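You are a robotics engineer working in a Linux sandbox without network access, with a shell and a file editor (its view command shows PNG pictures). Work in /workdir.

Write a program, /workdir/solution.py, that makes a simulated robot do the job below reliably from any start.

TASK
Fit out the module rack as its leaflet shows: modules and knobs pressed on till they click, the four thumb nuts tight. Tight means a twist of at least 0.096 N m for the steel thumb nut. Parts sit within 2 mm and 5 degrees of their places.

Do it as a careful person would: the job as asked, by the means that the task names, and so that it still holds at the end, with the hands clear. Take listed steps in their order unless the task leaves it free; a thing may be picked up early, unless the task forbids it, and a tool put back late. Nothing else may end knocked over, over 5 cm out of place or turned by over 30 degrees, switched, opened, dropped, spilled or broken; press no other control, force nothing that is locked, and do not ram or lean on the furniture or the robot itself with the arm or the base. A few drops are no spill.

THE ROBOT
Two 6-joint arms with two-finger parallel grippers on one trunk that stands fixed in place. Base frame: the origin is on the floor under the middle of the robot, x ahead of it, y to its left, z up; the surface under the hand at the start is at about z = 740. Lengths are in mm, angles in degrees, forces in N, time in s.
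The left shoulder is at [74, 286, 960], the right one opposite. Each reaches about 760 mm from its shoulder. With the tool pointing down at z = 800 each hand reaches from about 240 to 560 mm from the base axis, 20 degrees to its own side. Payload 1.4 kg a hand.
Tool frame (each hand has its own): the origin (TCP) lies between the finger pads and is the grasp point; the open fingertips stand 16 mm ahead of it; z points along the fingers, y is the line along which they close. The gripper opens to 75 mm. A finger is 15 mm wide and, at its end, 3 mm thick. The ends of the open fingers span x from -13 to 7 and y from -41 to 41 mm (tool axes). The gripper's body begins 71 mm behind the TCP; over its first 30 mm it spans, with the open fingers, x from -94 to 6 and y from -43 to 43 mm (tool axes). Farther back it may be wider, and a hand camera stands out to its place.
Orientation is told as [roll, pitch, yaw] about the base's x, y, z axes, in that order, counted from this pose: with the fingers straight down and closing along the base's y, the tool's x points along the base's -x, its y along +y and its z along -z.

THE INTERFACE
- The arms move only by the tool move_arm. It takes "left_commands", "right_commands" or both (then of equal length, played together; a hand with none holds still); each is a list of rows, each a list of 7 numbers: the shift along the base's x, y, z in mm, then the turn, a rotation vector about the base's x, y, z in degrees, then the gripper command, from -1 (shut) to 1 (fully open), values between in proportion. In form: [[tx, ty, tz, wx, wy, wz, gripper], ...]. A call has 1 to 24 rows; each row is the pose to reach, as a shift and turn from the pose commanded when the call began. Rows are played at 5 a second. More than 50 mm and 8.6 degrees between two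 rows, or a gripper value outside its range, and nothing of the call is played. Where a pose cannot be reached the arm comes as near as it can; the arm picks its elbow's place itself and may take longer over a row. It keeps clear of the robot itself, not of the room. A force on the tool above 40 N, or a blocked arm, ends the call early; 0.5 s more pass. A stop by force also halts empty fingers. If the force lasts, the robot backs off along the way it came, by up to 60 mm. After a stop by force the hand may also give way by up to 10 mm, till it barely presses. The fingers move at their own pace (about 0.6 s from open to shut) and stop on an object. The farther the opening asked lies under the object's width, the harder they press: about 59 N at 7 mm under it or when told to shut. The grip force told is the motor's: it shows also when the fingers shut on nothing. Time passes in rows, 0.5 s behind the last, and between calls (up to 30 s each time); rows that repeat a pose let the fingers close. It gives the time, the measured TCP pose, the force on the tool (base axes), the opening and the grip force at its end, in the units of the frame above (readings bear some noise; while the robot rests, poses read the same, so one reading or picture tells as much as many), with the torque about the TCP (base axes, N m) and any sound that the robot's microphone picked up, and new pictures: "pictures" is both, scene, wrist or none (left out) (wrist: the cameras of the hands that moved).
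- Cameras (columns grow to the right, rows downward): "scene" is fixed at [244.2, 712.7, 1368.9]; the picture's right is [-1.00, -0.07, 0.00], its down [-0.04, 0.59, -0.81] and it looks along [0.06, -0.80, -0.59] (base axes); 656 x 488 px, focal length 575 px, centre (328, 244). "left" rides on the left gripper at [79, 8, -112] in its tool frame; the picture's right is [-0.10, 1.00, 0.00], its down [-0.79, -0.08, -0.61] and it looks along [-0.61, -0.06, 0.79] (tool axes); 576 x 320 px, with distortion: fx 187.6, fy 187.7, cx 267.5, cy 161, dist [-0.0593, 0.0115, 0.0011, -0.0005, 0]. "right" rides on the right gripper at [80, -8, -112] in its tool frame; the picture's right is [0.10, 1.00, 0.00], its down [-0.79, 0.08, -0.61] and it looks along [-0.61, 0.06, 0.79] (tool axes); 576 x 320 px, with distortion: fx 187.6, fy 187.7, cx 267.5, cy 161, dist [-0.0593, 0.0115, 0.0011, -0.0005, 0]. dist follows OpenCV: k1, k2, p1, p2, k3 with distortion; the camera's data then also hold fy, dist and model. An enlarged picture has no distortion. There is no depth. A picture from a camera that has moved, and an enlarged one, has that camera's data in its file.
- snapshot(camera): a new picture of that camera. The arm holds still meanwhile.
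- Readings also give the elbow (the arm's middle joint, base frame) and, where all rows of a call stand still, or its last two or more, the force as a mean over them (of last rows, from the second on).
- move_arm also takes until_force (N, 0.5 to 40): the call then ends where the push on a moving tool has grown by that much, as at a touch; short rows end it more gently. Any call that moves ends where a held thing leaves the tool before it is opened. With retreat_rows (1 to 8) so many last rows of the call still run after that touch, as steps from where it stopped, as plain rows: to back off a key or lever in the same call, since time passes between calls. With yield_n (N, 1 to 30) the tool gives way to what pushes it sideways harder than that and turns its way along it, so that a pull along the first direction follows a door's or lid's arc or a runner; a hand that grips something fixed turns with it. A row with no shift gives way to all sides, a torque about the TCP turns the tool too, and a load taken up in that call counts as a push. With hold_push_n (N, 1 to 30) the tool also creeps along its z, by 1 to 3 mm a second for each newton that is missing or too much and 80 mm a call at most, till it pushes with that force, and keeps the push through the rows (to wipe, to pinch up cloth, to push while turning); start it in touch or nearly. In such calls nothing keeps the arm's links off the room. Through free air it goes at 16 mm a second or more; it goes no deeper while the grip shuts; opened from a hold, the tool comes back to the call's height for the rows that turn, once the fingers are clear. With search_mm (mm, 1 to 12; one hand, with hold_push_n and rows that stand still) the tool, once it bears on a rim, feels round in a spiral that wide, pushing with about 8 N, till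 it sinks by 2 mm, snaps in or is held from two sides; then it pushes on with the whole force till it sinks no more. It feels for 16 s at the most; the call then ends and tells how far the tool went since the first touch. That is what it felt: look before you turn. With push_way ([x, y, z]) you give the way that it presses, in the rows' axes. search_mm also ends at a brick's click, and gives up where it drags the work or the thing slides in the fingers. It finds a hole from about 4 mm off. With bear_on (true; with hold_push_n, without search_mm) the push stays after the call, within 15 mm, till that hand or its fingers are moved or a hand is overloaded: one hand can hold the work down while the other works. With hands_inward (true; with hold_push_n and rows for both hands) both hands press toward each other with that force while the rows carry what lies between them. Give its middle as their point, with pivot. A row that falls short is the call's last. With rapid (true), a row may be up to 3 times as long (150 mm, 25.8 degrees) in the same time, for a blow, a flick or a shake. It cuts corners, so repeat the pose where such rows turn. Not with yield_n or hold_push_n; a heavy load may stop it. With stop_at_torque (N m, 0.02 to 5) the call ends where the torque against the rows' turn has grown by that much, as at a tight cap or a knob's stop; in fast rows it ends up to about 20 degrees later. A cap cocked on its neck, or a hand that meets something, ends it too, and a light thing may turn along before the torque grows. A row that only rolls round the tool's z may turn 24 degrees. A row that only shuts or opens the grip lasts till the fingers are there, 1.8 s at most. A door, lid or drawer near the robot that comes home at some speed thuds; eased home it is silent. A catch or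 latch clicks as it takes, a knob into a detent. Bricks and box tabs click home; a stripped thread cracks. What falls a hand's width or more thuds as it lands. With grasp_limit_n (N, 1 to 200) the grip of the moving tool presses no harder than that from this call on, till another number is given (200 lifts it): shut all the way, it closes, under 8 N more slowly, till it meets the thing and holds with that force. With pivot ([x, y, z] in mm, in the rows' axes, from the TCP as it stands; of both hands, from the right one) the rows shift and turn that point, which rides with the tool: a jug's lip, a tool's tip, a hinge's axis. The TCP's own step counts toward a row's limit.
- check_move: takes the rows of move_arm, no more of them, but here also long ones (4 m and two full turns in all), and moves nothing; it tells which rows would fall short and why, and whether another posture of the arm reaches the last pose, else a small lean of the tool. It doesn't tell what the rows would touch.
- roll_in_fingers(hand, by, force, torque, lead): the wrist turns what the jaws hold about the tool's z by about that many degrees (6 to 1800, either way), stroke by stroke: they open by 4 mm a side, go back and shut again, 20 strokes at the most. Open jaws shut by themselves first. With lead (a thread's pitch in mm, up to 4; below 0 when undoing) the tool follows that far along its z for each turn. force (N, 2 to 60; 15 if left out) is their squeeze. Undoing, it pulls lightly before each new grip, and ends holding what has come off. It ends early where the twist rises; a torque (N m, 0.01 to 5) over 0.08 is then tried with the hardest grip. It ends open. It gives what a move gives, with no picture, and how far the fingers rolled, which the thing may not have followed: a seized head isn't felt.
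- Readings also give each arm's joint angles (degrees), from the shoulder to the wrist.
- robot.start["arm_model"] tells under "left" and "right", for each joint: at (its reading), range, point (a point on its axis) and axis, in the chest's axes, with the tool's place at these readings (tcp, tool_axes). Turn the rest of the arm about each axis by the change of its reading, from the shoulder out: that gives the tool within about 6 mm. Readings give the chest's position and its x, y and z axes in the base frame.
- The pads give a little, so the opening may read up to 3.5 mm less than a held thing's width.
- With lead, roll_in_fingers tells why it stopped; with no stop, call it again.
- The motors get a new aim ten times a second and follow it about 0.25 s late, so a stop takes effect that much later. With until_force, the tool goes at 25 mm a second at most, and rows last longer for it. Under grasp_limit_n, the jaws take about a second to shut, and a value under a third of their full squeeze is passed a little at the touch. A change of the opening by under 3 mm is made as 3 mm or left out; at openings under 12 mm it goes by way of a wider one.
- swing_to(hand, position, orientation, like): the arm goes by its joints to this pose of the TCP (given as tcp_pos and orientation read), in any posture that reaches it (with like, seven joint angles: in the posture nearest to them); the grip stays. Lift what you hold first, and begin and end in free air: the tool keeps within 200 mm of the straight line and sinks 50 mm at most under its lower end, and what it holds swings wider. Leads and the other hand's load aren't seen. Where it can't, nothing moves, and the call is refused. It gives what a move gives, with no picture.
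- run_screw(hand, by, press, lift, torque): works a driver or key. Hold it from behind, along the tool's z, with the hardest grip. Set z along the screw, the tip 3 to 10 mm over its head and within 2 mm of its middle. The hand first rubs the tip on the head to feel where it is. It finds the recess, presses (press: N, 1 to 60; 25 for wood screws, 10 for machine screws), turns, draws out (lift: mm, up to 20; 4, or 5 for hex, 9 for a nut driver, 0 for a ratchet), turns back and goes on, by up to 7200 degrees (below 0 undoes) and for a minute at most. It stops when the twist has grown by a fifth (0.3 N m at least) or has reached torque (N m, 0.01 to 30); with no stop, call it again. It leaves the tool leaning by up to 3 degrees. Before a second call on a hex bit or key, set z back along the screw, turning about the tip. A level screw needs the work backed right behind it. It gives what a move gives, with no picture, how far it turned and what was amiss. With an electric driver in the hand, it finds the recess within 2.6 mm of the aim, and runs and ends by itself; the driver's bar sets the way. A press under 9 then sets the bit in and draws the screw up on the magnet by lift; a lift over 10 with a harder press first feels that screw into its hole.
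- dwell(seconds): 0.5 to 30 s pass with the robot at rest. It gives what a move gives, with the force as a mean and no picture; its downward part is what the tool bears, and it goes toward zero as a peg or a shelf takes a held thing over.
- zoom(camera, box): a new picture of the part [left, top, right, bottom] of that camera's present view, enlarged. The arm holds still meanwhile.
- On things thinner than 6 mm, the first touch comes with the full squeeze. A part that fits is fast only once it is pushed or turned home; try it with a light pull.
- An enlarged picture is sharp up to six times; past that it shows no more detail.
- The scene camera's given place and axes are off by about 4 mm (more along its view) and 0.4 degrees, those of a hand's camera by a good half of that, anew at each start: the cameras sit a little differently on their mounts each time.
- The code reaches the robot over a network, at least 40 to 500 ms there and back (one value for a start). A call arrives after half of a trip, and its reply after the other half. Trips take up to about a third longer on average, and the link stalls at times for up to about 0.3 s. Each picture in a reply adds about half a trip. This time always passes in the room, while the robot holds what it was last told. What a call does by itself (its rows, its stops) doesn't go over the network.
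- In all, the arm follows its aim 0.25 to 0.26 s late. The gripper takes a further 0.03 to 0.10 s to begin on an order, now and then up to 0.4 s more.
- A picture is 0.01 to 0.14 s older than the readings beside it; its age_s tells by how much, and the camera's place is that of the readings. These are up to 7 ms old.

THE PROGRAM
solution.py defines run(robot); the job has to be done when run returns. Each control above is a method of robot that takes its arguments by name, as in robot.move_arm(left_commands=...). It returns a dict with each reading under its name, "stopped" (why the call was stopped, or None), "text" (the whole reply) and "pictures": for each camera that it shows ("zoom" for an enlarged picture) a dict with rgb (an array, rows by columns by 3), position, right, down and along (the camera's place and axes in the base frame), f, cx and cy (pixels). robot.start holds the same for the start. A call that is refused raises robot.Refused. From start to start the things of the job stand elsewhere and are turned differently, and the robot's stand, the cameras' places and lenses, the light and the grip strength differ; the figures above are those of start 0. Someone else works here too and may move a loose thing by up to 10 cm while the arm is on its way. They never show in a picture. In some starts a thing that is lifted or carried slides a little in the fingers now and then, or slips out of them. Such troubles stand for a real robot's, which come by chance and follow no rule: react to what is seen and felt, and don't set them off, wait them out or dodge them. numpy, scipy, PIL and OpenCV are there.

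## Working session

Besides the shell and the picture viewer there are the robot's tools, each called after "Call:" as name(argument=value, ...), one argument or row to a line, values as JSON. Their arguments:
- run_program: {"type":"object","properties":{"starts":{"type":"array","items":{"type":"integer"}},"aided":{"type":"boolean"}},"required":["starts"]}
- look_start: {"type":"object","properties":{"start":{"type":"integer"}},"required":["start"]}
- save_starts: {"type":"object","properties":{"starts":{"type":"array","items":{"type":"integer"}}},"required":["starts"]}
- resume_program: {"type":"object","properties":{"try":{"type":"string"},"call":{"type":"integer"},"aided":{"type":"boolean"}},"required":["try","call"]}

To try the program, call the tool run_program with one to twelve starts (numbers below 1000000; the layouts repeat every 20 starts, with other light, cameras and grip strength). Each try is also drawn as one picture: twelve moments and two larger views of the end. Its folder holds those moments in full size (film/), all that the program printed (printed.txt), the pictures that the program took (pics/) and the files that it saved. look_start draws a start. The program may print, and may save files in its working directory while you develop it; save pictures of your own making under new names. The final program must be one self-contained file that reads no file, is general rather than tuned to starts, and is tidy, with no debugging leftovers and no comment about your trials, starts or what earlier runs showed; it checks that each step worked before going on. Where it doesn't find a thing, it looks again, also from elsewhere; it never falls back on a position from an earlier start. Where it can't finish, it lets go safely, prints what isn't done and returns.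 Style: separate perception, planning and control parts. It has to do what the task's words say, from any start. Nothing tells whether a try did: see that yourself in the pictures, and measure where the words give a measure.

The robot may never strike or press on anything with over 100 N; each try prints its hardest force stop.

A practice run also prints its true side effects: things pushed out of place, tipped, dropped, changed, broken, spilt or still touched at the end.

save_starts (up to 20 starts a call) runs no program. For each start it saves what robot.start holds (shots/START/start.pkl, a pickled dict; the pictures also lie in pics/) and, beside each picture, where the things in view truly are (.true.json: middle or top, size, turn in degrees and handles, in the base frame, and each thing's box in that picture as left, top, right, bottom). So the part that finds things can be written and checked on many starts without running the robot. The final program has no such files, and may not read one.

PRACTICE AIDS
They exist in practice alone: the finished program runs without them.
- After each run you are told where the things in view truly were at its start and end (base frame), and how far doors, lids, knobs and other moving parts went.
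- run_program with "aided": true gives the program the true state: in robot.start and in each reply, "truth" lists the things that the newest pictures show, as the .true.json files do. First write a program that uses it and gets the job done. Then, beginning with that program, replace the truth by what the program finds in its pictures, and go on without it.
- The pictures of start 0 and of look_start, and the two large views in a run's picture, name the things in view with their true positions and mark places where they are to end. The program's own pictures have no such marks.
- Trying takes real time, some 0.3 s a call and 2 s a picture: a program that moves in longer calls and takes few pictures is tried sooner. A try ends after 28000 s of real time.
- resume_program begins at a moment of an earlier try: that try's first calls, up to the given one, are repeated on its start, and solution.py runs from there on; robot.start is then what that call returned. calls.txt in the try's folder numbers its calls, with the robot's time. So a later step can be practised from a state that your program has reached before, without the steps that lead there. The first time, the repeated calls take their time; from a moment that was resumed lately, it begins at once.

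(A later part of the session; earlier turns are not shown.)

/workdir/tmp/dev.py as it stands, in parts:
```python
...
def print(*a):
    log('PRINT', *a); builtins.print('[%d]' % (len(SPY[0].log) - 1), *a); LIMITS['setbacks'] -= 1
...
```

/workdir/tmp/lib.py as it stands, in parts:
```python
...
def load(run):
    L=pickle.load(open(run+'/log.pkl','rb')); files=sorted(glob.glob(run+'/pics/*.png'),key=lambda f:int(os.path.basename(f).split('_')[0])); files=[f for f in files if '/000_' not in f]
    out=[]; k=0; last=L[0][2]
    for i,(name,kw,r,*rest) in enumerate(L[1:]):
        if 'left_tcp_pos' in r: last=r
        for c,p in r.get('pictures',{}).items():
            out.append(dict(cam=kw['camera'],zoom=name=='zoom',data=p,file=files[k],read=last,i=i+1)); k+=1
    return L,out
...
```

Call:
run_program(
  starts=[540,541,542,543,544,545,546,547,548,549,550,551],
)

```text
start 540: the program ran to its end; ended at 2357 s after 995 calls; force stops 0; side effects: none; picture: runs/055_start540/film.png
truly, at the start (base frame, mm): red module middle [383.0, -290.0, 770.0], turned -109.0 degrees; large red knob middle [284.0, -206.0, 758.0], turned -75.0 degrees; small red knob middle [214.0, 119.0, 758.0], turned 132.0 degrees; steel thumb nut middle [256.0, 156.0, 756.0], turned -63.0 degrees; blue module middle [421.0, 140.0, 786.0], turned -90.0 degrees; large blue knob middle [297.0, 147.0, 758.0], turned 65.0 degrees; small blue knob middle [283.0, -324.0, 758.0], turned 140.0 degrees; steel thumb nut middle [253.0, 78.0, 756.0], turned -112.0 degrees; yellow module middle [421.0, -200.0, 786.0], turned -90.0 degrees; large yellow knob middle [288.0, -104.0, 758.0], turned 164.0 degrees; small yellow knob middle [291.0, -27.0, 758.0], turned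 -56.0 degrees; steel thumb nut middle [235.0, -85.0, 756.0], turned -152.0 degrees; green module middle [455.0, 242.0, 770.0], turned -28.0 degrees; large green knob middle [282.0, -271.0, 758.0], turned 132.0 degrees; small green knob middle [170.0, 267.0, 748.0], turned 85.0 degrees; steel thumb nut middle [226.0, -209.0, 756.0], turned 110.0 degrees
truly, at the end (base frame, mm): red module middle [411.0, 33.0, 799.0], turned -90.0 degrees; large red knob middle [385.0, 33.0, 826.0], turned -42.0 degrees; small red knob middle [457.0, 33.0, 826.0], turned -109.0 degrees; steel thumb nut middle [351.0, 33.0, 822.0], turned -2.0 degrees; blue module middle [411.0, -9.0, 799.0], turned -90.0 degrees; large blue knob middle [385.0, -9.0, 826.0], turned -3.0 degrees; small blue knob middle [457.0, -9.0, 826.0], turned 100.0 degrees; steel thumb nut middle [351.0, -93.0, 822.0], turned -169.0 degrees; yellow module middle [411.0, -51.0, 799.0], turned -90.0 degrees; large yellow knob middle [385.0, -51.0, 826.0], turned 21.0 degrees; small yellow knob middle [457.0, -51.0, 826.0], turned 131.0 degrees; steel thumb nut middle [351.0, -9.0, 822.0], turned -75.0 degrees; green module middle [411.0, -93.0, 799.0], turned -90.0 degrees; large green knob middle [385.0, -93.0, 826.0], turned -147.0 degrees; small green knob middle [457.0, -93.0, 826.0], turned -123.0 degrees; steel thumb nut middle [351.0, -51.0, 822.0], turned 61.0 degrees
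Setback: the thumb nut is not as it was last seen.
The rack is fitted out.

start 541: the program ran to its end; ended at 1783 s after 857 calls; force stops 0; side effects: none; picture: runs/055_start541/film.png
truly, at the start (base frame, mm): red module middle [471.0, -225.0, 786.0], turned -90.0 degrees; large red knob middle [356.0, -131.0, 758.0], turned 89.0 degrees; small red knob middle [311.0, -109.0, 758.0], turned 4.0 degrees; steel thumb nut middle [261.0, -27.0, 756.0], turned 92.0 degrees; blue module middle [471.0, 190.0, 786.0], turned -90.0 degrees; large blue knob middle [283.0, 202.0, 758.0], turned -172.0 degrees; small blue knob middle [342.0, -205.0, 758.0], turned 13.0 degrees; steel thumb nut middle [420.0, 143.0, 756.0], turned -105.0 degrees; yellow module middle [471.0, -150.0, 786.0], turned -90.0 degrees; large yellow knob middle [308.0, -17.0, 758.0], turned 152.0 degrees; small yellow knob middle [419.0, -102.0, 758.0], turned -37.0 degrees; steel thumb nut middle [358.0, -25.0, 756.0], turned -121.0 degrees; green module middle [471.0, 265.0, 786.0], turned -90.0 degrees; large green knob middle [224.0, -141.0, 753.0], turned -50.0 degrees; small green knob middle [388.0, 335.0, 758.0], turned 6.0 degrees; steel thumb nut middle [324.0, -168.0, 756.0], turned -155.0 degrees
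truly, at the end (base frame, mm): red module middle [461.0, 83.0, 799.0], turned -90.0 degrees; large red knob middle [435.0, 83.0, 826.0], turned 170.0 degrees; small red knob middle [507.0, 83.0, 826.0], turned 35.0 degrees; steel thumb nut middle [401.0, -43.0, 822.0], turned 28.0 degrees; blue module middle [461.0, 41.0, 799.0], turned -90.0 degrees; large blue knob middle [435.0, 41.0, 826.0], turned 124.0 degrees; small blue knob middle [507.0, 41.0, 826.0], turned -39.0 degrees; steel thumb nut middle [401.0, 83.0, 822.0], turned -105.0 degrees; yellow module middle [461.0, -1.0, 799.0], turned -90.0 degrees; large yellow knob middle [435.0, -1.0, 826.0], turned -54.0 degrees; small yellow knob middle [507.0, -1.0, 826.0], turned -82.0 degrees; steel thumb nut middle [401.0, 41.0, 822.0], turned -16.0 degrees; green module middle [461.0, -43.0, 799.0], turned -90.0 degrees; large green knob middle [435.0, -43.0, 826.0], turned -129.0 degrees; small green knob middle [507.0, -43.0, 826.0], turned -3.0 degrees; steel thumb nut middle [401.0, -1.0, 822.0], turned 27.0 degrees
Setback: the thumb nut is not as it was last seen.
The rack is fitted out.

start 542: the program ran to its end; ended at 2487 s after 1048 calls; force stops 0; side effects: none; picture: runs/055_start542/film.png
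truly, at the start (base frame, mm): red module middle [471.0, -125.0, 786.0], turned -90.0 degrees; large red knob middle [310.0, 217.0, 758.0], turned 82.0 degrees; steel thumb nut middle [303.0, -19.0, 756.0], turned -49.0 degrees; blue module middle [471.0, 290.0, 786.0], turned -90.0 degrees; large blue knob middle [357.0, 244.0, 758.0], turned -153.0 degrees; small blue knob middle [536.0, -176.0, 758.0], turned -10.0 degrees; steel thumb nut middle [346.0, 288.0, 756.0], turned 71.0 degrees; yellow module middle [461.0, -35.0, 770.0], turned 87.0 degrees; large yellow knob middle [293.0, 265.0, 758.0], turned -148.0 degrees; small yellow knob middle [256.0, -31.0, 758.0], turned 145.0 degrees; steel thumb nut middle [577.0, 17.0, 749.0], turned -90.0 degrees; green module middle [432.0, 410.0, 770.0], turned -64.0 degrees; large green knob middle [358.0, -133.0, 758.0], turned -127.0 degrees; small green knob middle [555.0, 351.0, 758.0], turned -46.0 degrees; steel thumb nut middle [316.0, 123.0, 756.0], turned 97.0 degrees; grey project board middle [401.0, 120.0, 745.0], turned -90.0 degrees
truly, at the end (base frame, mm): red module middle [461.0, 183.0, 799.0], turned -90.0 degrees; large red knob middle [435.0, 183.0, 826.0], turned 147.0 degrees; small red knob middle [507.0, 183.0, 826.0], turned -14.0 degrees; steel thumb nut middle [401.0, 99.0, 822.0], turned -9.0 degrees; blue module middle [461.0, 141.0, 799.0], turned -90.0 degrees; large blue knob middle [435.0, 141.0, 826.0], turned 113.0 degrees; small blue knob middle [507.0, 141.0, 826.0], turned 29.0 degrees; steel thumb nut middle [401.0, 183.0, 822.0], turned 134.0 degrees; yellow module middle [461.0, 99.0, 799.0], turned -90.0 degrees; large yellow knob middle [435.0, 99.0, 826.0], turned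 -78.0 degrees; small yellow knob middle [507.0, 99.0, 826.0], turned -168.0 degrees; steel thumb nut middle [401.0, 57.0, 822.0], turned -86.0 degrees; green module middle [461.0, 57.0, 799.0], turned -90.0 degrees; large green knob middle [435.0, 57.0, 826.0], turned -44.0 degrees; small green knob middle [507.0, 57.0, 826.0], turned -61.0 degrees; steel thumb nut middle [401.0, 141.0, 822.0], turned -127.0 degrees
Setback: the thumb nut is not as it was last seen.
Setback: the thumb nut is not to be seen.
The rack is fitted out.

start 543: the program ran to its end; ended at 1966 s after 918 calls; force stops 0; side effects: none; picture: runs/055_start543/film.png
truly, at the start (base frame, mm): red module middle [473.0, -200.0, 770.0], turned -91.0 degrees; large red knob middle [303.0, 123.0, 758.0], turned -69.0 degrees; small red knob middle [231.0, 204.0, 758.0], turned -97.0 degrees; steel thumb nut middle [513.0, 160.0, 756.0], turned 35.0 degrees; blue module middle [421.0, 240.0, 786.0], turned -90.0 degrees; large blue knob middle [236.0, 270.0, 758.0], turned 90.0 degrees; small blue knob middle [205.0, -115.0, 758.0], turned 167.0 degrees; steel thumb nut middle [306.0, -112.0, 756.0], turned -105.0 degrees; yellow module middle [421.0, -100.0, 786.0], turned -90.0 degrees; large yellow knob middle [418.0, 196.0, 758.0], turned -93.0 degrees; small yellow knob middle [265.0, 219.0, 758.0], turned 148.0 degrees; steel thumb nut middle [209.0, 1.0, 756.0], turned -99.0 degrees; green module middle [304.0, 323.0, 770.0], turned 5.0 degrees; large green knob middle [279.0, -215.0, 758.0], turned 99.0 degrees; small green knob middle [459.0, 355.0, 758.0], turned -52.0 degrees; steel thumb nut middle [314.0, 77.0, 756.0], turned -78.0 degrees
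truly, at the end (base frame, mm): red module middle [411.0, 133.0, 799.0], turned -90.0 degrees; large red knob middle [385.0, 133.0, 826.0], turned 66.0 degrees; small red knob middle [457.0, 133.0, 826.0], turned -47.0 degrees; steel thumb nut middle [351.0, 133.0, 822.0], turned 45.0 degrees; blue module middle [411.0, 91.0, 799.0], turned -90.0 degrees; large blue knob middle [385.0, 91.0, 826.0], turned 180.0 degrees; steel thumb nut middle [351.0, 7.0, 822.0], turned -85.0 degrees; yellow module middle [411.0, 49.0, 799.0], turned -90.0 degrees; large yellow knob middle [385.0, 49.0, 826.0], turned -166.0 degrees; small yellow knob middle [457.0, 49.0, 826.0], turned -167.0 degrees; steel thumb nut middle [351.0, 49.0, 822.0], turned -23.0 degrees; green module middle [411.0, 7.0, 799.0], turned -90.0 degrees; large green knob middle [385.0, 7.0, 826.0], turned 25.0 degrees; small green knob middle [457.0, 7.0, 826.0], turned 169.0 degrees; steel thumb nut middle [351.0, 91.0, 822.0], turned -19.0 degrees; tape tray middle [254.0, 525.0, 765.0], turned -90.0 degrees
The rack is fitted out.

start 544: the program ran to its end; ended at 2422 s after 995 calls; force stops 0; side effects: none; picture: runs/055_start544/film.png
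truly, at the start (base frame, mm): red module middle [571.0, -225.0, 786.0], turned -90.0 degrees; large red knob middle [445.0, -172.0, 758.0], turned 114.0 degrees; small red knob middle [430.0, -34.0, 758.0], turned 125.0 degrees; steel thumb nut middle [394.0, 180.0, 756.0], turned -87.0 degrees; blue module middle [571.0, 190.0, 786.0], turned -90.0 degrees; large blue knob middle [384.0, 82.0, 758.0], turned -121.0 degrees; small blue knob middle [320.0, -240.0, 748.0], turned 91.0 degrees; steel thumb nut middle [387.0, 27.0, 756.0], turned 92.0 degrees; yellow module middle [571.0, -150.0, 786.0], turned -90.0 degrees; large yellow knob middle [440.0, 122.0, 758.0], turned 11.0 degrees; small yellow knob middle [453.0, 45.0, 758.0], turned -110.0 degrees; steel thumb nut middle [647.0, -104.0, 756.0], turned -43.0 degrees; green module middle [518.0, 259.0, 770.0], turned 104.0 degrees; large green knob middle [326.0, -129.0, 753.0], turned 72.0 degrees; small green knob middle [339.0, 139.0, 758.0], turned 25.0 degrees; steel thumb nut middle [588.0, -105.0, 756.0], turned 31.0 degrees
truly, at the end (base frame, mm): red module middle [561.0, 83.0, 799.0], turned -90.0 degrees; large red knob middle [535.0, 83.0, 826.0], turned 48.0 degrees; small red knob middle [607.0, 84.0, 826.0], turned -153.0 degrees; steel thumb nut middle [501.0, 83.0, 822.0], turned -114.0 degrees; blue module middle [561.0, 41.0, 799.0], turned -90.0 degrees; large blue knob middle [535.0, 41.0, 826.0], turned -35.0 degrees; small blue knob middle [607.0, 41.0, 826.0], turned -87.0 degrees; steel thumb nut middle [501.0, 41.0, 822.0], turned 125.0 degrees; yellow module middle [561.0, -1.0, 799.0], turned -90.0 degrees; large yellow knob middle [535.0, -1.0, 826.0], turned 54.0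 degrees; small yellow knob middle [607.0, -1.0, 826.0], turned -133.0 degrees; steel thumb nut middle [501.0, -1.0, 822.0], turned -32.0 degrees; green module middle [561.0, -43.0, 799.0], turned -90.0 degrees; large green knob middle [535.0, -43.0, 826.0], turned 38.0 degrees; small green knob middle [607.0, -43.0, 826.0], turned 15.0 degrees; steel thumb nut middle [501.0, -43.0, 822.0], turned 33.0 degrees
Setback: the right arm stopped: stopped in row 6 (right hand): the held thing left the tool; the commanded pose is now the measured one.
The rack is fitted out.

start 545: the program ran to its end; ended at 1943 s after 882 calls; force stops 0; side effects: none; picture: runs/055_start545/film.png
truly, at the start (base frame, mm): red module middle [521.0, -225.0, 786.0], turned -90.0 degrees; large red knob middle [404.0, 86.0, 758.0], turned -73.0 degrees; small red knob middle [442.0, 141.0, 758.0], turned 112.0 degrees; steel thumb nut middle [318.0, 150.0, 756.0], turned 23.0 degrees; blue module middle [521.0, 190.0, 786.0], turned -90.0 degrees; large blue knob middle [400.0, 195.0, 758.0], turned -71.0 degrees; small blue knob middle [388.0, -251.0, 758.0], turned -154.0 degrees; steel thumb nut middle [332.0, 19.0, 756.0], turned -167.0 degrees; yellow module middle [521.0, -150.0, 786.0], turned -90.0 degrees; large yellow knob middle [314.0, -27.0, 758.0], turned 30.0 degrees; small yellow knob middle [382.0, -29.0, 758.0], turned 97.0 degrees; steel thumb nut middle [384.0, -77.0, 756.0], turned -105.0 degrees; green module middle [419.0, 276.0, 770.0], turned 98.0 degrees; large green knob middle [321.0, -231.0, 758.0], turned 33.0 degrees; small green knob middle [461.0, 339.0, 758.0], turned -49.0 degrees; steel thumb nut middle [404.0, 16.0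, 756.0], turned 42.0 degrees
truly, at the end (base frame, mm): red module middle [511.0, 83.0, 799.0], turned -90.0 degrees; large red knob middle [485.0, 83.0, 826.0], turned -106.0 degrees; small red knob middle [557.0, 83.0, 826.0], turned 153.0 degrees; steel thumb nut middle [451.0, 84.0, 822.0], turned 45.0 degrees; blue module middle [511.0, 41.0, 799.0], turned -90.0 degrees; large blue knob middle [485.0, 41.0, 826.0], turned 26.0 degrees; small blue knob middle [557.0, 41.0, 826.0], turned -94.0 degrees; steel thumb nut middle [451.0, 42.0, 822.0], turned -127.0 degrees; yellow module middle [511.0, -1.0, 799.0], turned -90.0 degrees; large yellow knob middle [485.0, -1.0, 826.0], turned 143.0 degrees; small yellow knob middle [557.0, 0.0, 826.0], turned 119.0 degrees; steel thumb nut middle [451.0, -42.0, 822.0], turned -94.0 degrees; green module middle [511.0, -43.0, 799.0], turned -90.0 degrees; large green knob middle [485.0, -43.0, 826.0], turned -4.0 degrees; small green knob middle [557.0, -43.0, 826.0], turned -77.0 degrees; steel thumb nut middle [451.0, 0.0, 822.0], turned 32.0 degrees
Setback: the thumb nut is not as it was last seen.
The rack is fitted out.

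start 546: the program ran to its end; ended at 2234 s after 1012 calls; force stops 0; side effects: none; picture: runs/055_start546/film.png
truly, at the start (base frame, mm): red module middle [399.0, -254.0, 770.0], turned -96.0 degrees; large red knob middle [266.0, -3.0, 758.0], turned -103.0 degrees; small red knob middle [359.0, -50.0, 758.0], turned 47.0 degrees; steel thumb nut middle [257.0, 89.0, 756.0], turned -78.0 degrees; blue module middle [469.0, 216.0, 770.0], turned 22.0 degrees; large blue knob middle [277.0, 129.0, 758.0], turned -82.0 degrees; small blue knob middle [248.0, -137.0, 758.0], turned -57.0 degrees; steel thumb nut middle [565.0, -72.0, 756.0], turned -21.0 degrees; yellow module middle [471.0, -150.0, 786.0], turned -90.0 degrees; large yellow knob middle [304.0, 172.0, 758.0], turned -177.0 degrees; small yellow knob middle [351.0, -100.0, 758.0], turned -35.0 degrees; steel thumb nut middle [374.0, -157.0, 756.0], turned -21.0 degrees; green module middle [357.0, 290.0, 770.0], turned -174.0 degrees; large green knob middle [240.0, -206.0, 758.0], turned -175.0 degrees; small green knob middle [559.0, 308.0, 758.0], turned 51.0 degrees; steel thumb nut middle [470.0, -101.0, 756.0], turned 7.0 degrees
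truly, at the end (base frame, mm): red module middle [461.0, 82.0, 799.0], turned -89.0 degrees; large red knob middle [435.0, 82.0, 826.0], turned -26.0 degrees; small red knob middle [507.0, 83.0, 826.0], turned 24.0 degrees; steel thumb nut middle [401.0, 82.0, 822.0], turned -61.0 degrees; blue module middle [461.0, 40.0, 799.0], turned -90.0 degrees; large blue knob middle [435.0, 40.0, 826.0], turned -21.0 degrees; small blue knob middle [507.0, 41.0, 826.0], turned -13.0 degrees; steel thumb nut middle [401.0, 40.0, 822.0], turned 60.0 degrees; yellow module middle [461.0, -2.0, 799.0], turned -90.0 degrees; large yellow knob middle [435.0, -2.0, 826.0], turned -55.0 degrees; small yellow knob middle [507.0, -1.0, 826.0], turned -13.0 degrees; steel thumb nut middle [401.0, -44.0, 822.0], turned -126.0 degrees; green module middle [461.0, -44.0, 799.0], turned -90.0 degrees; large green knob middle [435.0, -44.0, 826.0], turned 114.0 degrees; small green knob middle [507.0, -43.0, 826.0], turned 58.0 degrees; steel thumb nut middle [401.0, -2.0, 822.0], turned 0.0 degrees
The rack is fitted out.

start 547: the program ran to its end; ended at 2272 s after 1091 calls; force stops 0; side effects: none; picture: runs/055_start547/film.png
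truly, at the start (base frame, mm): red module middle [492.0, -220.0, 770.0], turned 90.0 degrees; large red knob middle [403.0, -107.0, 758.0], turned 1.0 degrees; small red knob middle [364.0, 102.0, 758.0], turned -2.0 degrees; steel thumb nut middle [335.0, 60.0, 756.0], turned 115.0 degrees; blue module middle [554.0, 176.0, 770.0], turned -106.0 degrees; large blue knob middle [638.0, 50.0, 751.0], turned 95.0 degrees; small blue knob middle [276.0, -84.0, 748.0], turned -156.0 degrees; steel thumb nut middle [403.0, 107.0, 756.0], turned -169.0 degrees; yellow module middle [521.0, -150.0, 786.0], turned -90.0 degrees; large yellow knob middle [361.0, -67.0, 758.0], turned 88.0 degrees; small yellow knob middle [308.0, -129.0, 758.0], turned 58.0 degrees; steel thumb nut middle [370.0, 18.0, 756.0], turned -178.0 degrees; green module middle [438.0, 280.0, 770.0], turned -91.0 degrees; large green knob middle [275.0, -46.0, 753.0], turned -93.0 degrees; small green knob middle [427.0, 333.0, 758.0], turned -141.0 degrees; steel thumb nut middle [409.0, -43.0, 756.0], turned -154.0 degrees
truly, at the end (base frame, mm): red module middle [476.0, 86.0, 799.0], turned -89.0 degrees; large red knob middle [450.0, 86.0, 826.0], turned -33.0 degrees; small red knob middle [522.0, 88.0, 826.0], turned -36.0 degrees; steel thumb nut middle [416.0, 85.0, 822.0], turned 173.0 degrees; blue module middle [477.0, 44.0, 799.0], turned -88.0 degrees; large blue knob middle [451.0, 44.0, 826.0], turned 162.0 degrees; small blue knob middle [523.0, 46.0, 826.0], turned 35.0 degrees; steel thumb nut middle [419.0, -41.0, 822.0], turned 19.0 degrees; yellow module middle [478.0, 2.0, 799.0], turned -88.0 degrees; large yellow knob middle [452.0, 2.0, 826.0], turned 81.0 degrees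; small yellow knob middle [524.0, 4.0, 826.0], turned 73.0 degrees; steel thumb nut middle [417.0, 43.0, 822.0], turned -106.0 degrees; green module middle [479.0, -40.0, 799.0], turned -88.0 degrees; large green knob middle [453.0, -40.0, 826.0], turned -59.0 degrees; small green knob middle [525.0, -38.0, 826.0], turned -113.0 degrees; steel thumb nut middle [418.0, 1.0, 822.0], turned -177.0 degrees
Setback: the red module has shifted in the fingers.
The rack is fitted out.

start 548: the program ran to its end; ended at 2028 s after 929 calls; force stops 0; side effects: none; picture: runs/055_start548/film.png
truly, at the start (base frame, mm): red module middle [471.0, -125.0, 786.0], turned -90.0 degrees; large red knob middle [272.0, 99.0, 758.0], turned 11.0 degrees; small red knob middle [261.0, 217.0, 758.0], turned 54.0 degrees; steel thumb nut middle [341.0, 310.0, 756.0], turned 29.0 degrees; blue module middle [471.0, 290.0, 786.0], turned -90.0 degrees; large blue knob middle [279.0, 53.0, 758.0], turned -139.0 degrees; small blue knob middle [245.0, -27.0, 758.0], turned 87.0 degrees; steel thumb nut middle [407.0, 247.0, 756.0], turned 85.0 degrees; yellow module middle [390.0, -53.0, 770.0], turned -92.0 degrees; large yellow knob middle [325.0, 204.0, 758.0], turned 79.0 degrees; small yellow knob middle [273.0, 138.0, 758.0], turned -40.0 degrees; steel thumb nut middle [311.0, 108.0, 756.0], turned 8.0 degrees; green module middle [400.0, 373.0, 770.0], turned -83.0 degrees; small green knob middle [429.0, 448.0, 748.0], turned -167.0 degrees; steel thumb nut middle [524.0, -45.0, 756.0], turned -138.0 degrees; module rack middle [461.0, 120.0, 787.0], turned -90.0 degrees
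truly, at the end (base frame, mm): red module middle [461.0, 183.0, 799.0], turned -90.0 degrees; large red knob middle [435.0, 183.0, 826.0], turned 126.0 degrees; small red knob middle [507.0, 183.0, 826.0], turned -1.0 degrees; steel thumb nut middle [401.0, 183.0, 822.0], turned -106.0 degrees; blue module middle [461.0, 141.0, 799.0], turned -90.0 degrees; large blue knob middle [435.0, 141.0, 826.0], turned -73.0 degrees; small blue knob middle [507.0, 141.0, 826.0], turned 47.0 degrees; steel thumb nut middle [401.0, 141.0, 822.0], turned -20.0 degrees; yellow module middle [461.0, 99.0, 799.0], turned -90.0 degrees; large yellow knob middle [435.0, 99.0, 826.0], turned 90.0 degrees; small yellow knob middle [507.0, 99.0, 826.0], turned 4.0 degrees; steel thumb nut middle [401.0, 99.0, 822.0], turned -50.0 degrees; green module middle [461.0, 57.0, 799.0], turned -90.0 degrees; large green knob middle [435.0, 57.0, 826.0], turned -71.0 degrees; small green knob middle [507.0, 57.0, 826.0], turned 149.0 degrees; steel thumb nut middle [401.0, 57.0, 822.0], turned -82.0 degrees
Setback: the red module is not as it was last seen.
The rack is fitted out.

start 549: the program ran to its end; ended at 1938 s after 882 calls; force stops 0; side effects: none; picture: runs/055_start549/film.png
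truly, at the start (base frame, mm): red module middle [521.0, -225.0, 786.0], turned -90.0 degrees; large red knob middle [382.0, -78.0, 758.0], turned -25.0 degrees; small red knob middle [373.0, 94.0, 758.0], turned -135.0 degrees; steel thumb nut middle [329.0, 172.0, 756.0], turned 126.0 degrees; blue module middle [521.0, 190.0, 786.0], turned -90.0 degrees; large blue knob middle [336.0, 220.0, 758.0], turned 90.0 degrees; small blue knob middle [414.0, -259.0, 758.0], turned 17.0 degrees; steel thumb nut middle [314.0, 17.0, 756.0], turned -87.0 degrees; yellow module middle [521.0, -150.0, 786.0], turned -90.0 degrees; large yellow knob middle [332.0, -144.0, 758.0], turned 168.0 degrees; small yellow knob middle [375.0, 29.0, 758.0], turned -37.0 degrees; steel thumb nut middle [405.0, -163.0, 756.0], turned -41.0 degrees; green module middle [545.0, 291.0, 770.0], turned -178.0 degrees; large green knob middle [615.0, -197.0, 758.0], turned -173.0 degrees; small green knob middle [284.0, 349.0, 748.0], turned -93.0 degrees; steel thumb nut middle [419.0, -128.0, 756.0], turned -91.0 degrees
truly, at the end (base frame, mm): red module middle [511.0, 83.0, 799.0], turned -90.0 degrees; large red knob middle [485.0, 83.0, 826.0], turned 15.0 degrees; small red knob middle [557.0, 83.0, 826.0], turned -122.0 degrees; blue module middle [511.0, 41.0, 799.0], turned -90.0 degrees; small blue knob middle [557.0, 41.0, 826.0], turned -44.0 degrees; steel thumb nut middle [451.0, 41.0, 822.0], turned -138.0 degrees; yellow module middle [511.0, -1.0, 799.0], turned -90.0 degrees; large yellow knob middle [485.0, -1.0, 826.0], turned -129.0 degrees; small yellow knob middle [557.0, -1.0, 826.0], turned 42.0 degrees; steel thumb nut middle [451.0, -43.0, 822.0], turned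 -32.0 degrees; green module middle [511.0, -43.0, 799.0], turned -90.0 degrees; large green knob middle [485.0, -43.0, 826.0], turned -148.0 degrees; small green knob middle [557.0, -43.0, 826.0], turned 134.0 degrees; steel thumb nut middle [451.0, -1.0, 822.0], turned -8.0 degrees; tape tray middle [354.0, 475.0, 765.0], turned -90.0 degrees; folded teal t-shirt middle [465.0, -479.0, 769.0], turned -89.0 degrees
The rack is fitted out.

start 550: the program ran to its end; ended at 2229 s after 999 calls; force stops 0; side effects: none; picture: runs/055_start550/film.png
truly, at the start (base frame, mm): red module middle [571.0, -275.0, 786.0], turned -90.0 degrees; large red knob middle [375.0, 129.0, 758.0], turned -85.0 degrees; small red knob middle [454.0, 151.0, 758.0], turned 30.0 degrees; steel thumb nut middle [389.0, 81.0, 756.0], turned -147.0 degrees; blue module middle [571.0, 140.0, 786.0], turned -90.0 degrees; large blue knob middle [461.0, 106.0, 758.0], turned -139.0 degrees; small blue knob middle [310.0, -63.0, 748.0], turned 90.0 degrees; steel thumb nut middle [427.0, -29.0, 756.0], turned -102.0 degrees; yellow module middle [571.0, -200.0, 786.0], turned -90.0 degrees; large yellow knob middle [427.0, 18.0, 758.0], turned 66.0 degrees; small yellow knob middle [437.0, -74.0, 758.0], turned -120.0 degrees; steel thumb nut middle [520.0, 94.0, 756.0], turned -164.0 degrees; green module middle [502.0, 236.0, 770.0], turned 92.0 degrees; large green knob middle [311.0, -279.0, 751.0], turned -85.0 degrees; small green knob middle [356.0, 286.0, 758.0], turned -115.0 degrees; steel thumb nut middle [448.0, -188.0, 756.0], turned 78.0 degrees
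truly, at the end (base frame, mm): red module middle [561.0, 33.0, 799.0], turned -90.0 degrees; large red knob middle [535.0, 33.0, 826.0], turned -112.0 degrees; small red knob middle [607.0, 34.0, 826.0], turned 102.0 degrees; steel thumb nut middle [501.0, -9.0, 822.0], turned -91.0 degrees; blue module middle [561.0, -9.0, 799.0], turned -90.0 degrees; large blue knob middle [535.0, -9.0, 826.0], turned -109.0 degrees; small blue knob middle [607.0, -9.0, 826.0], turned -163.0 degrees; steel thumb nut middle [501.0, -51.0, 822.0], turned -119.0 degrees; yellow module middle [561.0, -51.0, 799.0], turned -90.0 degrees; large yellow knob middle [535.0, -51.0, 826.0], turned 6.0 degrees; small yellow knob middle [607.0, -51.0, 826.0], turned 180.0 degrees; steel thumb nut middle [501.0, 33.0, 822.0], turned -73.0 degrees; green module middle [561.0, -93.0, 799.0], turned -90.0 degrees; large green knob middle [535.0, -93.0, 826.0], turned -14.0 degrees; small green knob middle [607.0, -93.0, 826.0], turned -174.0 degrees; steel thumb nut middle [501.0, -93.0, 822.0], turned 161.0 degrees
Setback: the left arm does not reach that pose.
The rack is fitted out.

start 551: the program ran to its end; ended at 2392 s after 975 calls; force stops 0; side effects: none; picture: runs/055_start551/film.png
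truly, at the start (base frame, mm): red module middle [521.0, -325.0, 786.0], turned -90.0 degrees; large red knob middle [318.0, -180.0, 758.0], turned -84.0 degrees; small red knob middle [613.0, -29.0, 758.0], turned -103.0 degrees; steel thumb nut middle [377.0, -144.0, 756.0], turned -104.0 degrees; blue module middle [521.0, 90.0, 786.0], turned -90.0 degrees; large blue knob middle [428.0, 113.0, 758.0], turned 80.0 degrees; small blue knob middle [298.0, -113.0, 758.0], turned -170.0 degrees; steel thumb nut middle [611.0, 26.0, 756.0], turned 170.0 degrees; yellow module middle [513.0, -222.0, 770.0], turned 85.0 degrees; large yellow knob middle [407.0, -208.0, 758.0], turned 29.0 degrees; small yellow knob middle [359.0, -248.0, 758.0], turned 147.0 degrees; steel thumb nut middle [361.0, 104.0, 756.0], turned -136.0 degrees; green module middle [568.0, 179.0, 770.0], turned 54.0 degrees; large green knob middle [366.0, -303.0, 758.0], turned 96.0 degrees; small green knob middle [271.0, 102.0, 748.0], turned 104.0 degrees; steel thumb nut middle [354.0, 0.0, 756.0], turned -54.0 degrees
truly, at the end (base frame, mm): red module middle [475.0, -20.0, 799.0], turned -91.0 degrees; large red knob middle [449.0, -19.0, 826.0], turned -36.0 degrees; small red knob middle [521.0, -21.0, 826.0], turned -127.0 degrees; steel thumb nut middle [413.0, -144.0, 822.0], turned 3.0 degrees; blue module middle [475.0, -62.0, 799.0], turned -91.0 degrees; large blue knob middle [449.0, -61.0, 826.0], turned 24.0 degrees; small blue knob middle [521.0, -62.0, 826.0], turned -85.0 degrees; steel thumb nut middle [415.0, -60.0, 822.0], turned -142.0 degrees; yellow module middle [474.0, -104.0, 799.0], turned -91.0 degrees; large yellow knob middle [448.0, -103.0, 826.0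], turned 111.0 degrees; small yellow knob middle [520.0, -104.0, 826.0], turned -105.0 degrees; steel thumb nut middle [415.0, -18.0, 822.0], turned -106.0 degrees; green module middle [473.0, -145.0, 799.0], turned -91.0 degrees; large green knob middle [447.0, -145.0, 826.0], turned 141.0 degrees; small green knob middle [519.0, -146.0, 826.0], turned -150.0 degrees; steel thumb nut middle [414.0, -102.0, 822.0], turned 175.0 degrees
Setback: the red small knob has shifted in the fingers.
The rack is fitted out.
```

```bash
cd /workdir; cp solution.py solution_055.py; python3 - <<'EOF'
import glob,os,cv2,numpy as np
rows=[]
for s in (543,549):
    fs=sorted(glob.glob(f'runs/055_start{s}/pics/*.png'),key=lambda f:int(os.path.basename(f).split('_')[0]))
    print(s,len(fs),[os.path.basename(f) for f in fs[-6:]], sorted(os.listdir(f'runs/055_start{s}/film'))[-4:])
    t=[cv2.resize(cv2.imread(f),(576,320)) for f in (fs[-5],fs[-1])]
    rows.append(np.hstack(t))
cv2.imwrite('tmp/end2.png',np.vstack(rows))
EOF
```

```text
543 298 ['958_zoom.png', '962_zoom.png', '964_zoom.png', '966_zoom.png', '969_zoom.png', '977_zoom.png'] ['08_1149s.png', '09_1417s.png', '10_1653s.png', '11_1966s.png']
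549 273 ['927_zoom.png', '930_zoom.png', '932_zoom.png', '934_zoom.png', '937_zoom.png', '943_zoom.png'] ['08_1108s.png', '09_1367s.png', '10_1598s.png', '11_1938s.png']
```

View /workdir/tmp/end2.png

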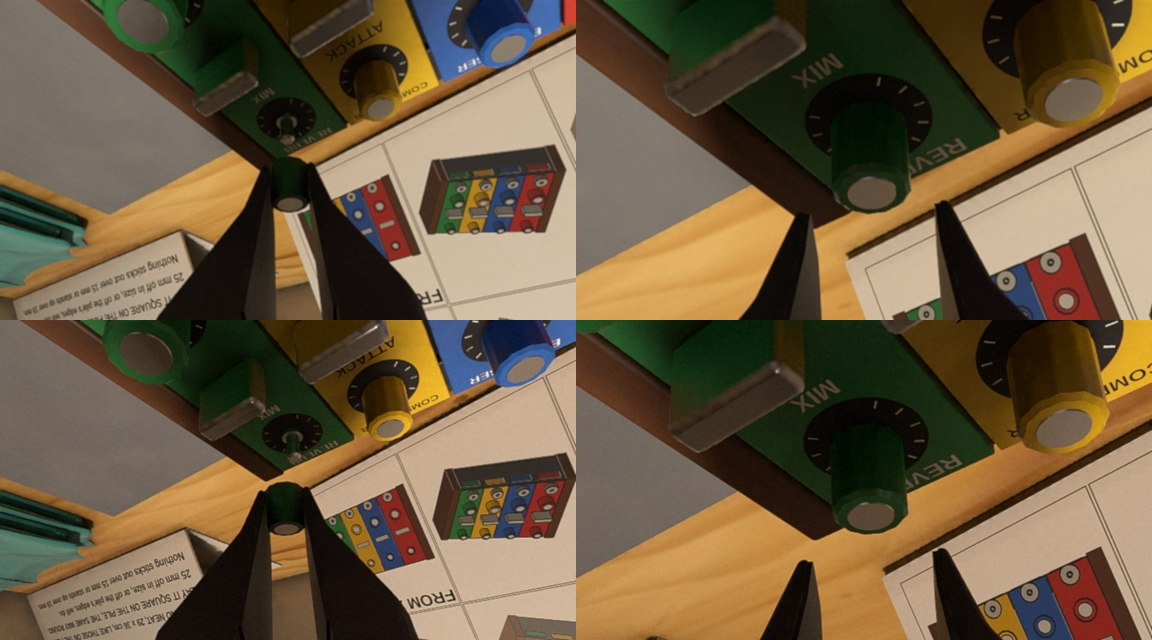

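View /workdir/runs/055_start549/film.png

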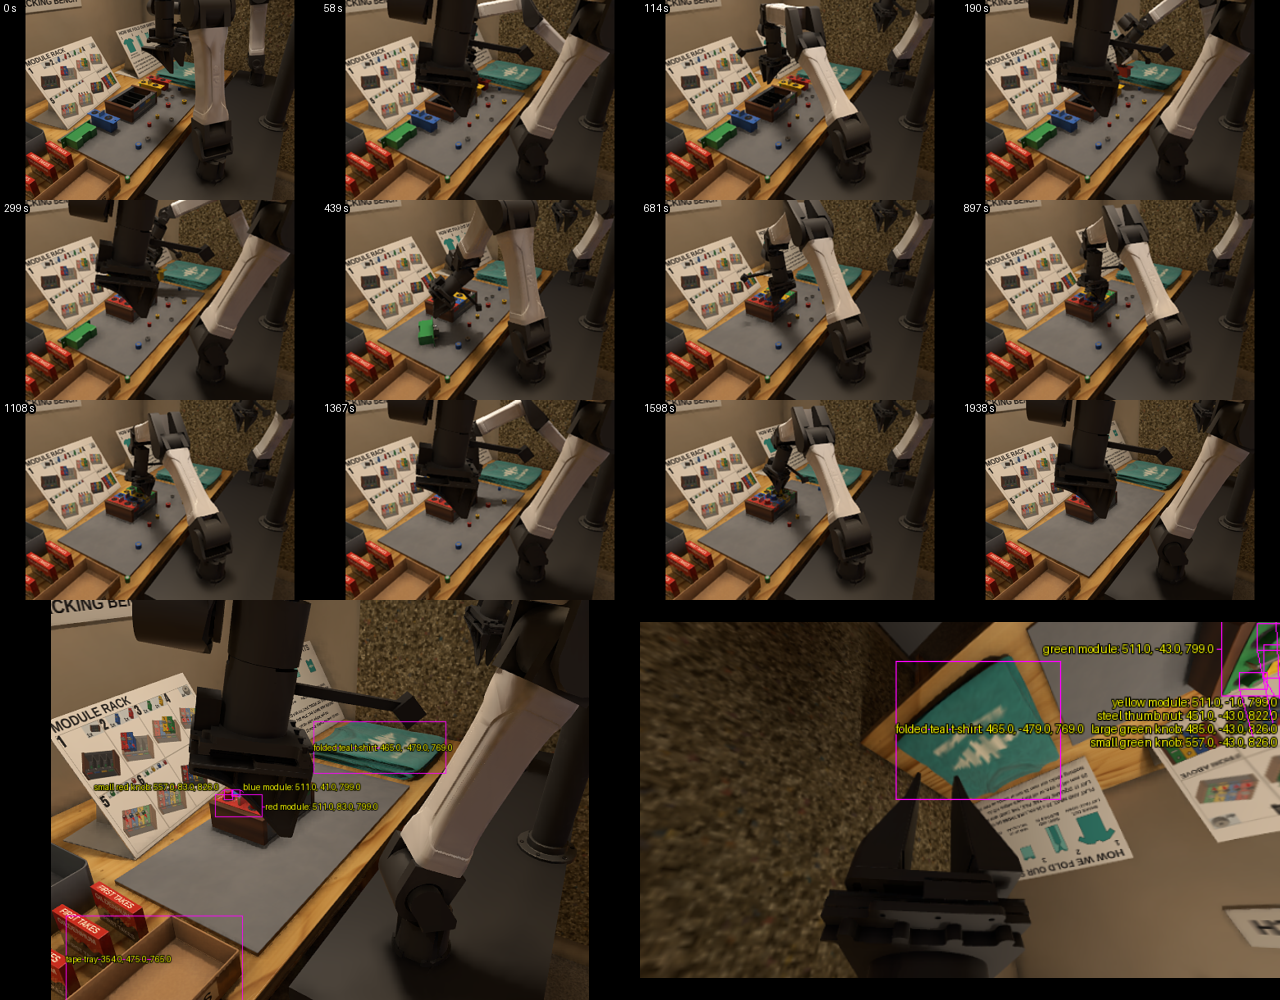

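```bash
cd /workdir; python3 - <<'EOF'
import glob,os,cv2,numpy as np,json
fs=sorted(glob.glob('runs/055_start549/pics/*.png'),key=lambda f:int(os.path.basename(f).split('_')[0]))
best=[]
for f in fs[-45:]:
    j=json.load(open(f[:-4]+'.json'))
    if 'position' not in j: j=j.get('camera',j)
    P=np.array(j['position']);ok=0
    for p in ([451,83,822],[485,41,826]):
        d=np.array(p)-P; z=d@j['along']; u=j['f']*(d@j['right'])/z+j['cx']; v=j['f']*(d@j['down'])/z+j['cy']
        ok+= z>0 and 25<u<550 and 25<v<295
    if ok==2: best.append(f)
print([os.path.basename(f) for f in best])
cv2.imwrite('tmp/end3.png',np.hstack([cv2.resize(cv2.imread(f),(576,320)) for f in best[-2:]]))
EOF
```

```text
['796_zoom.png', '838_zoom.png']
```

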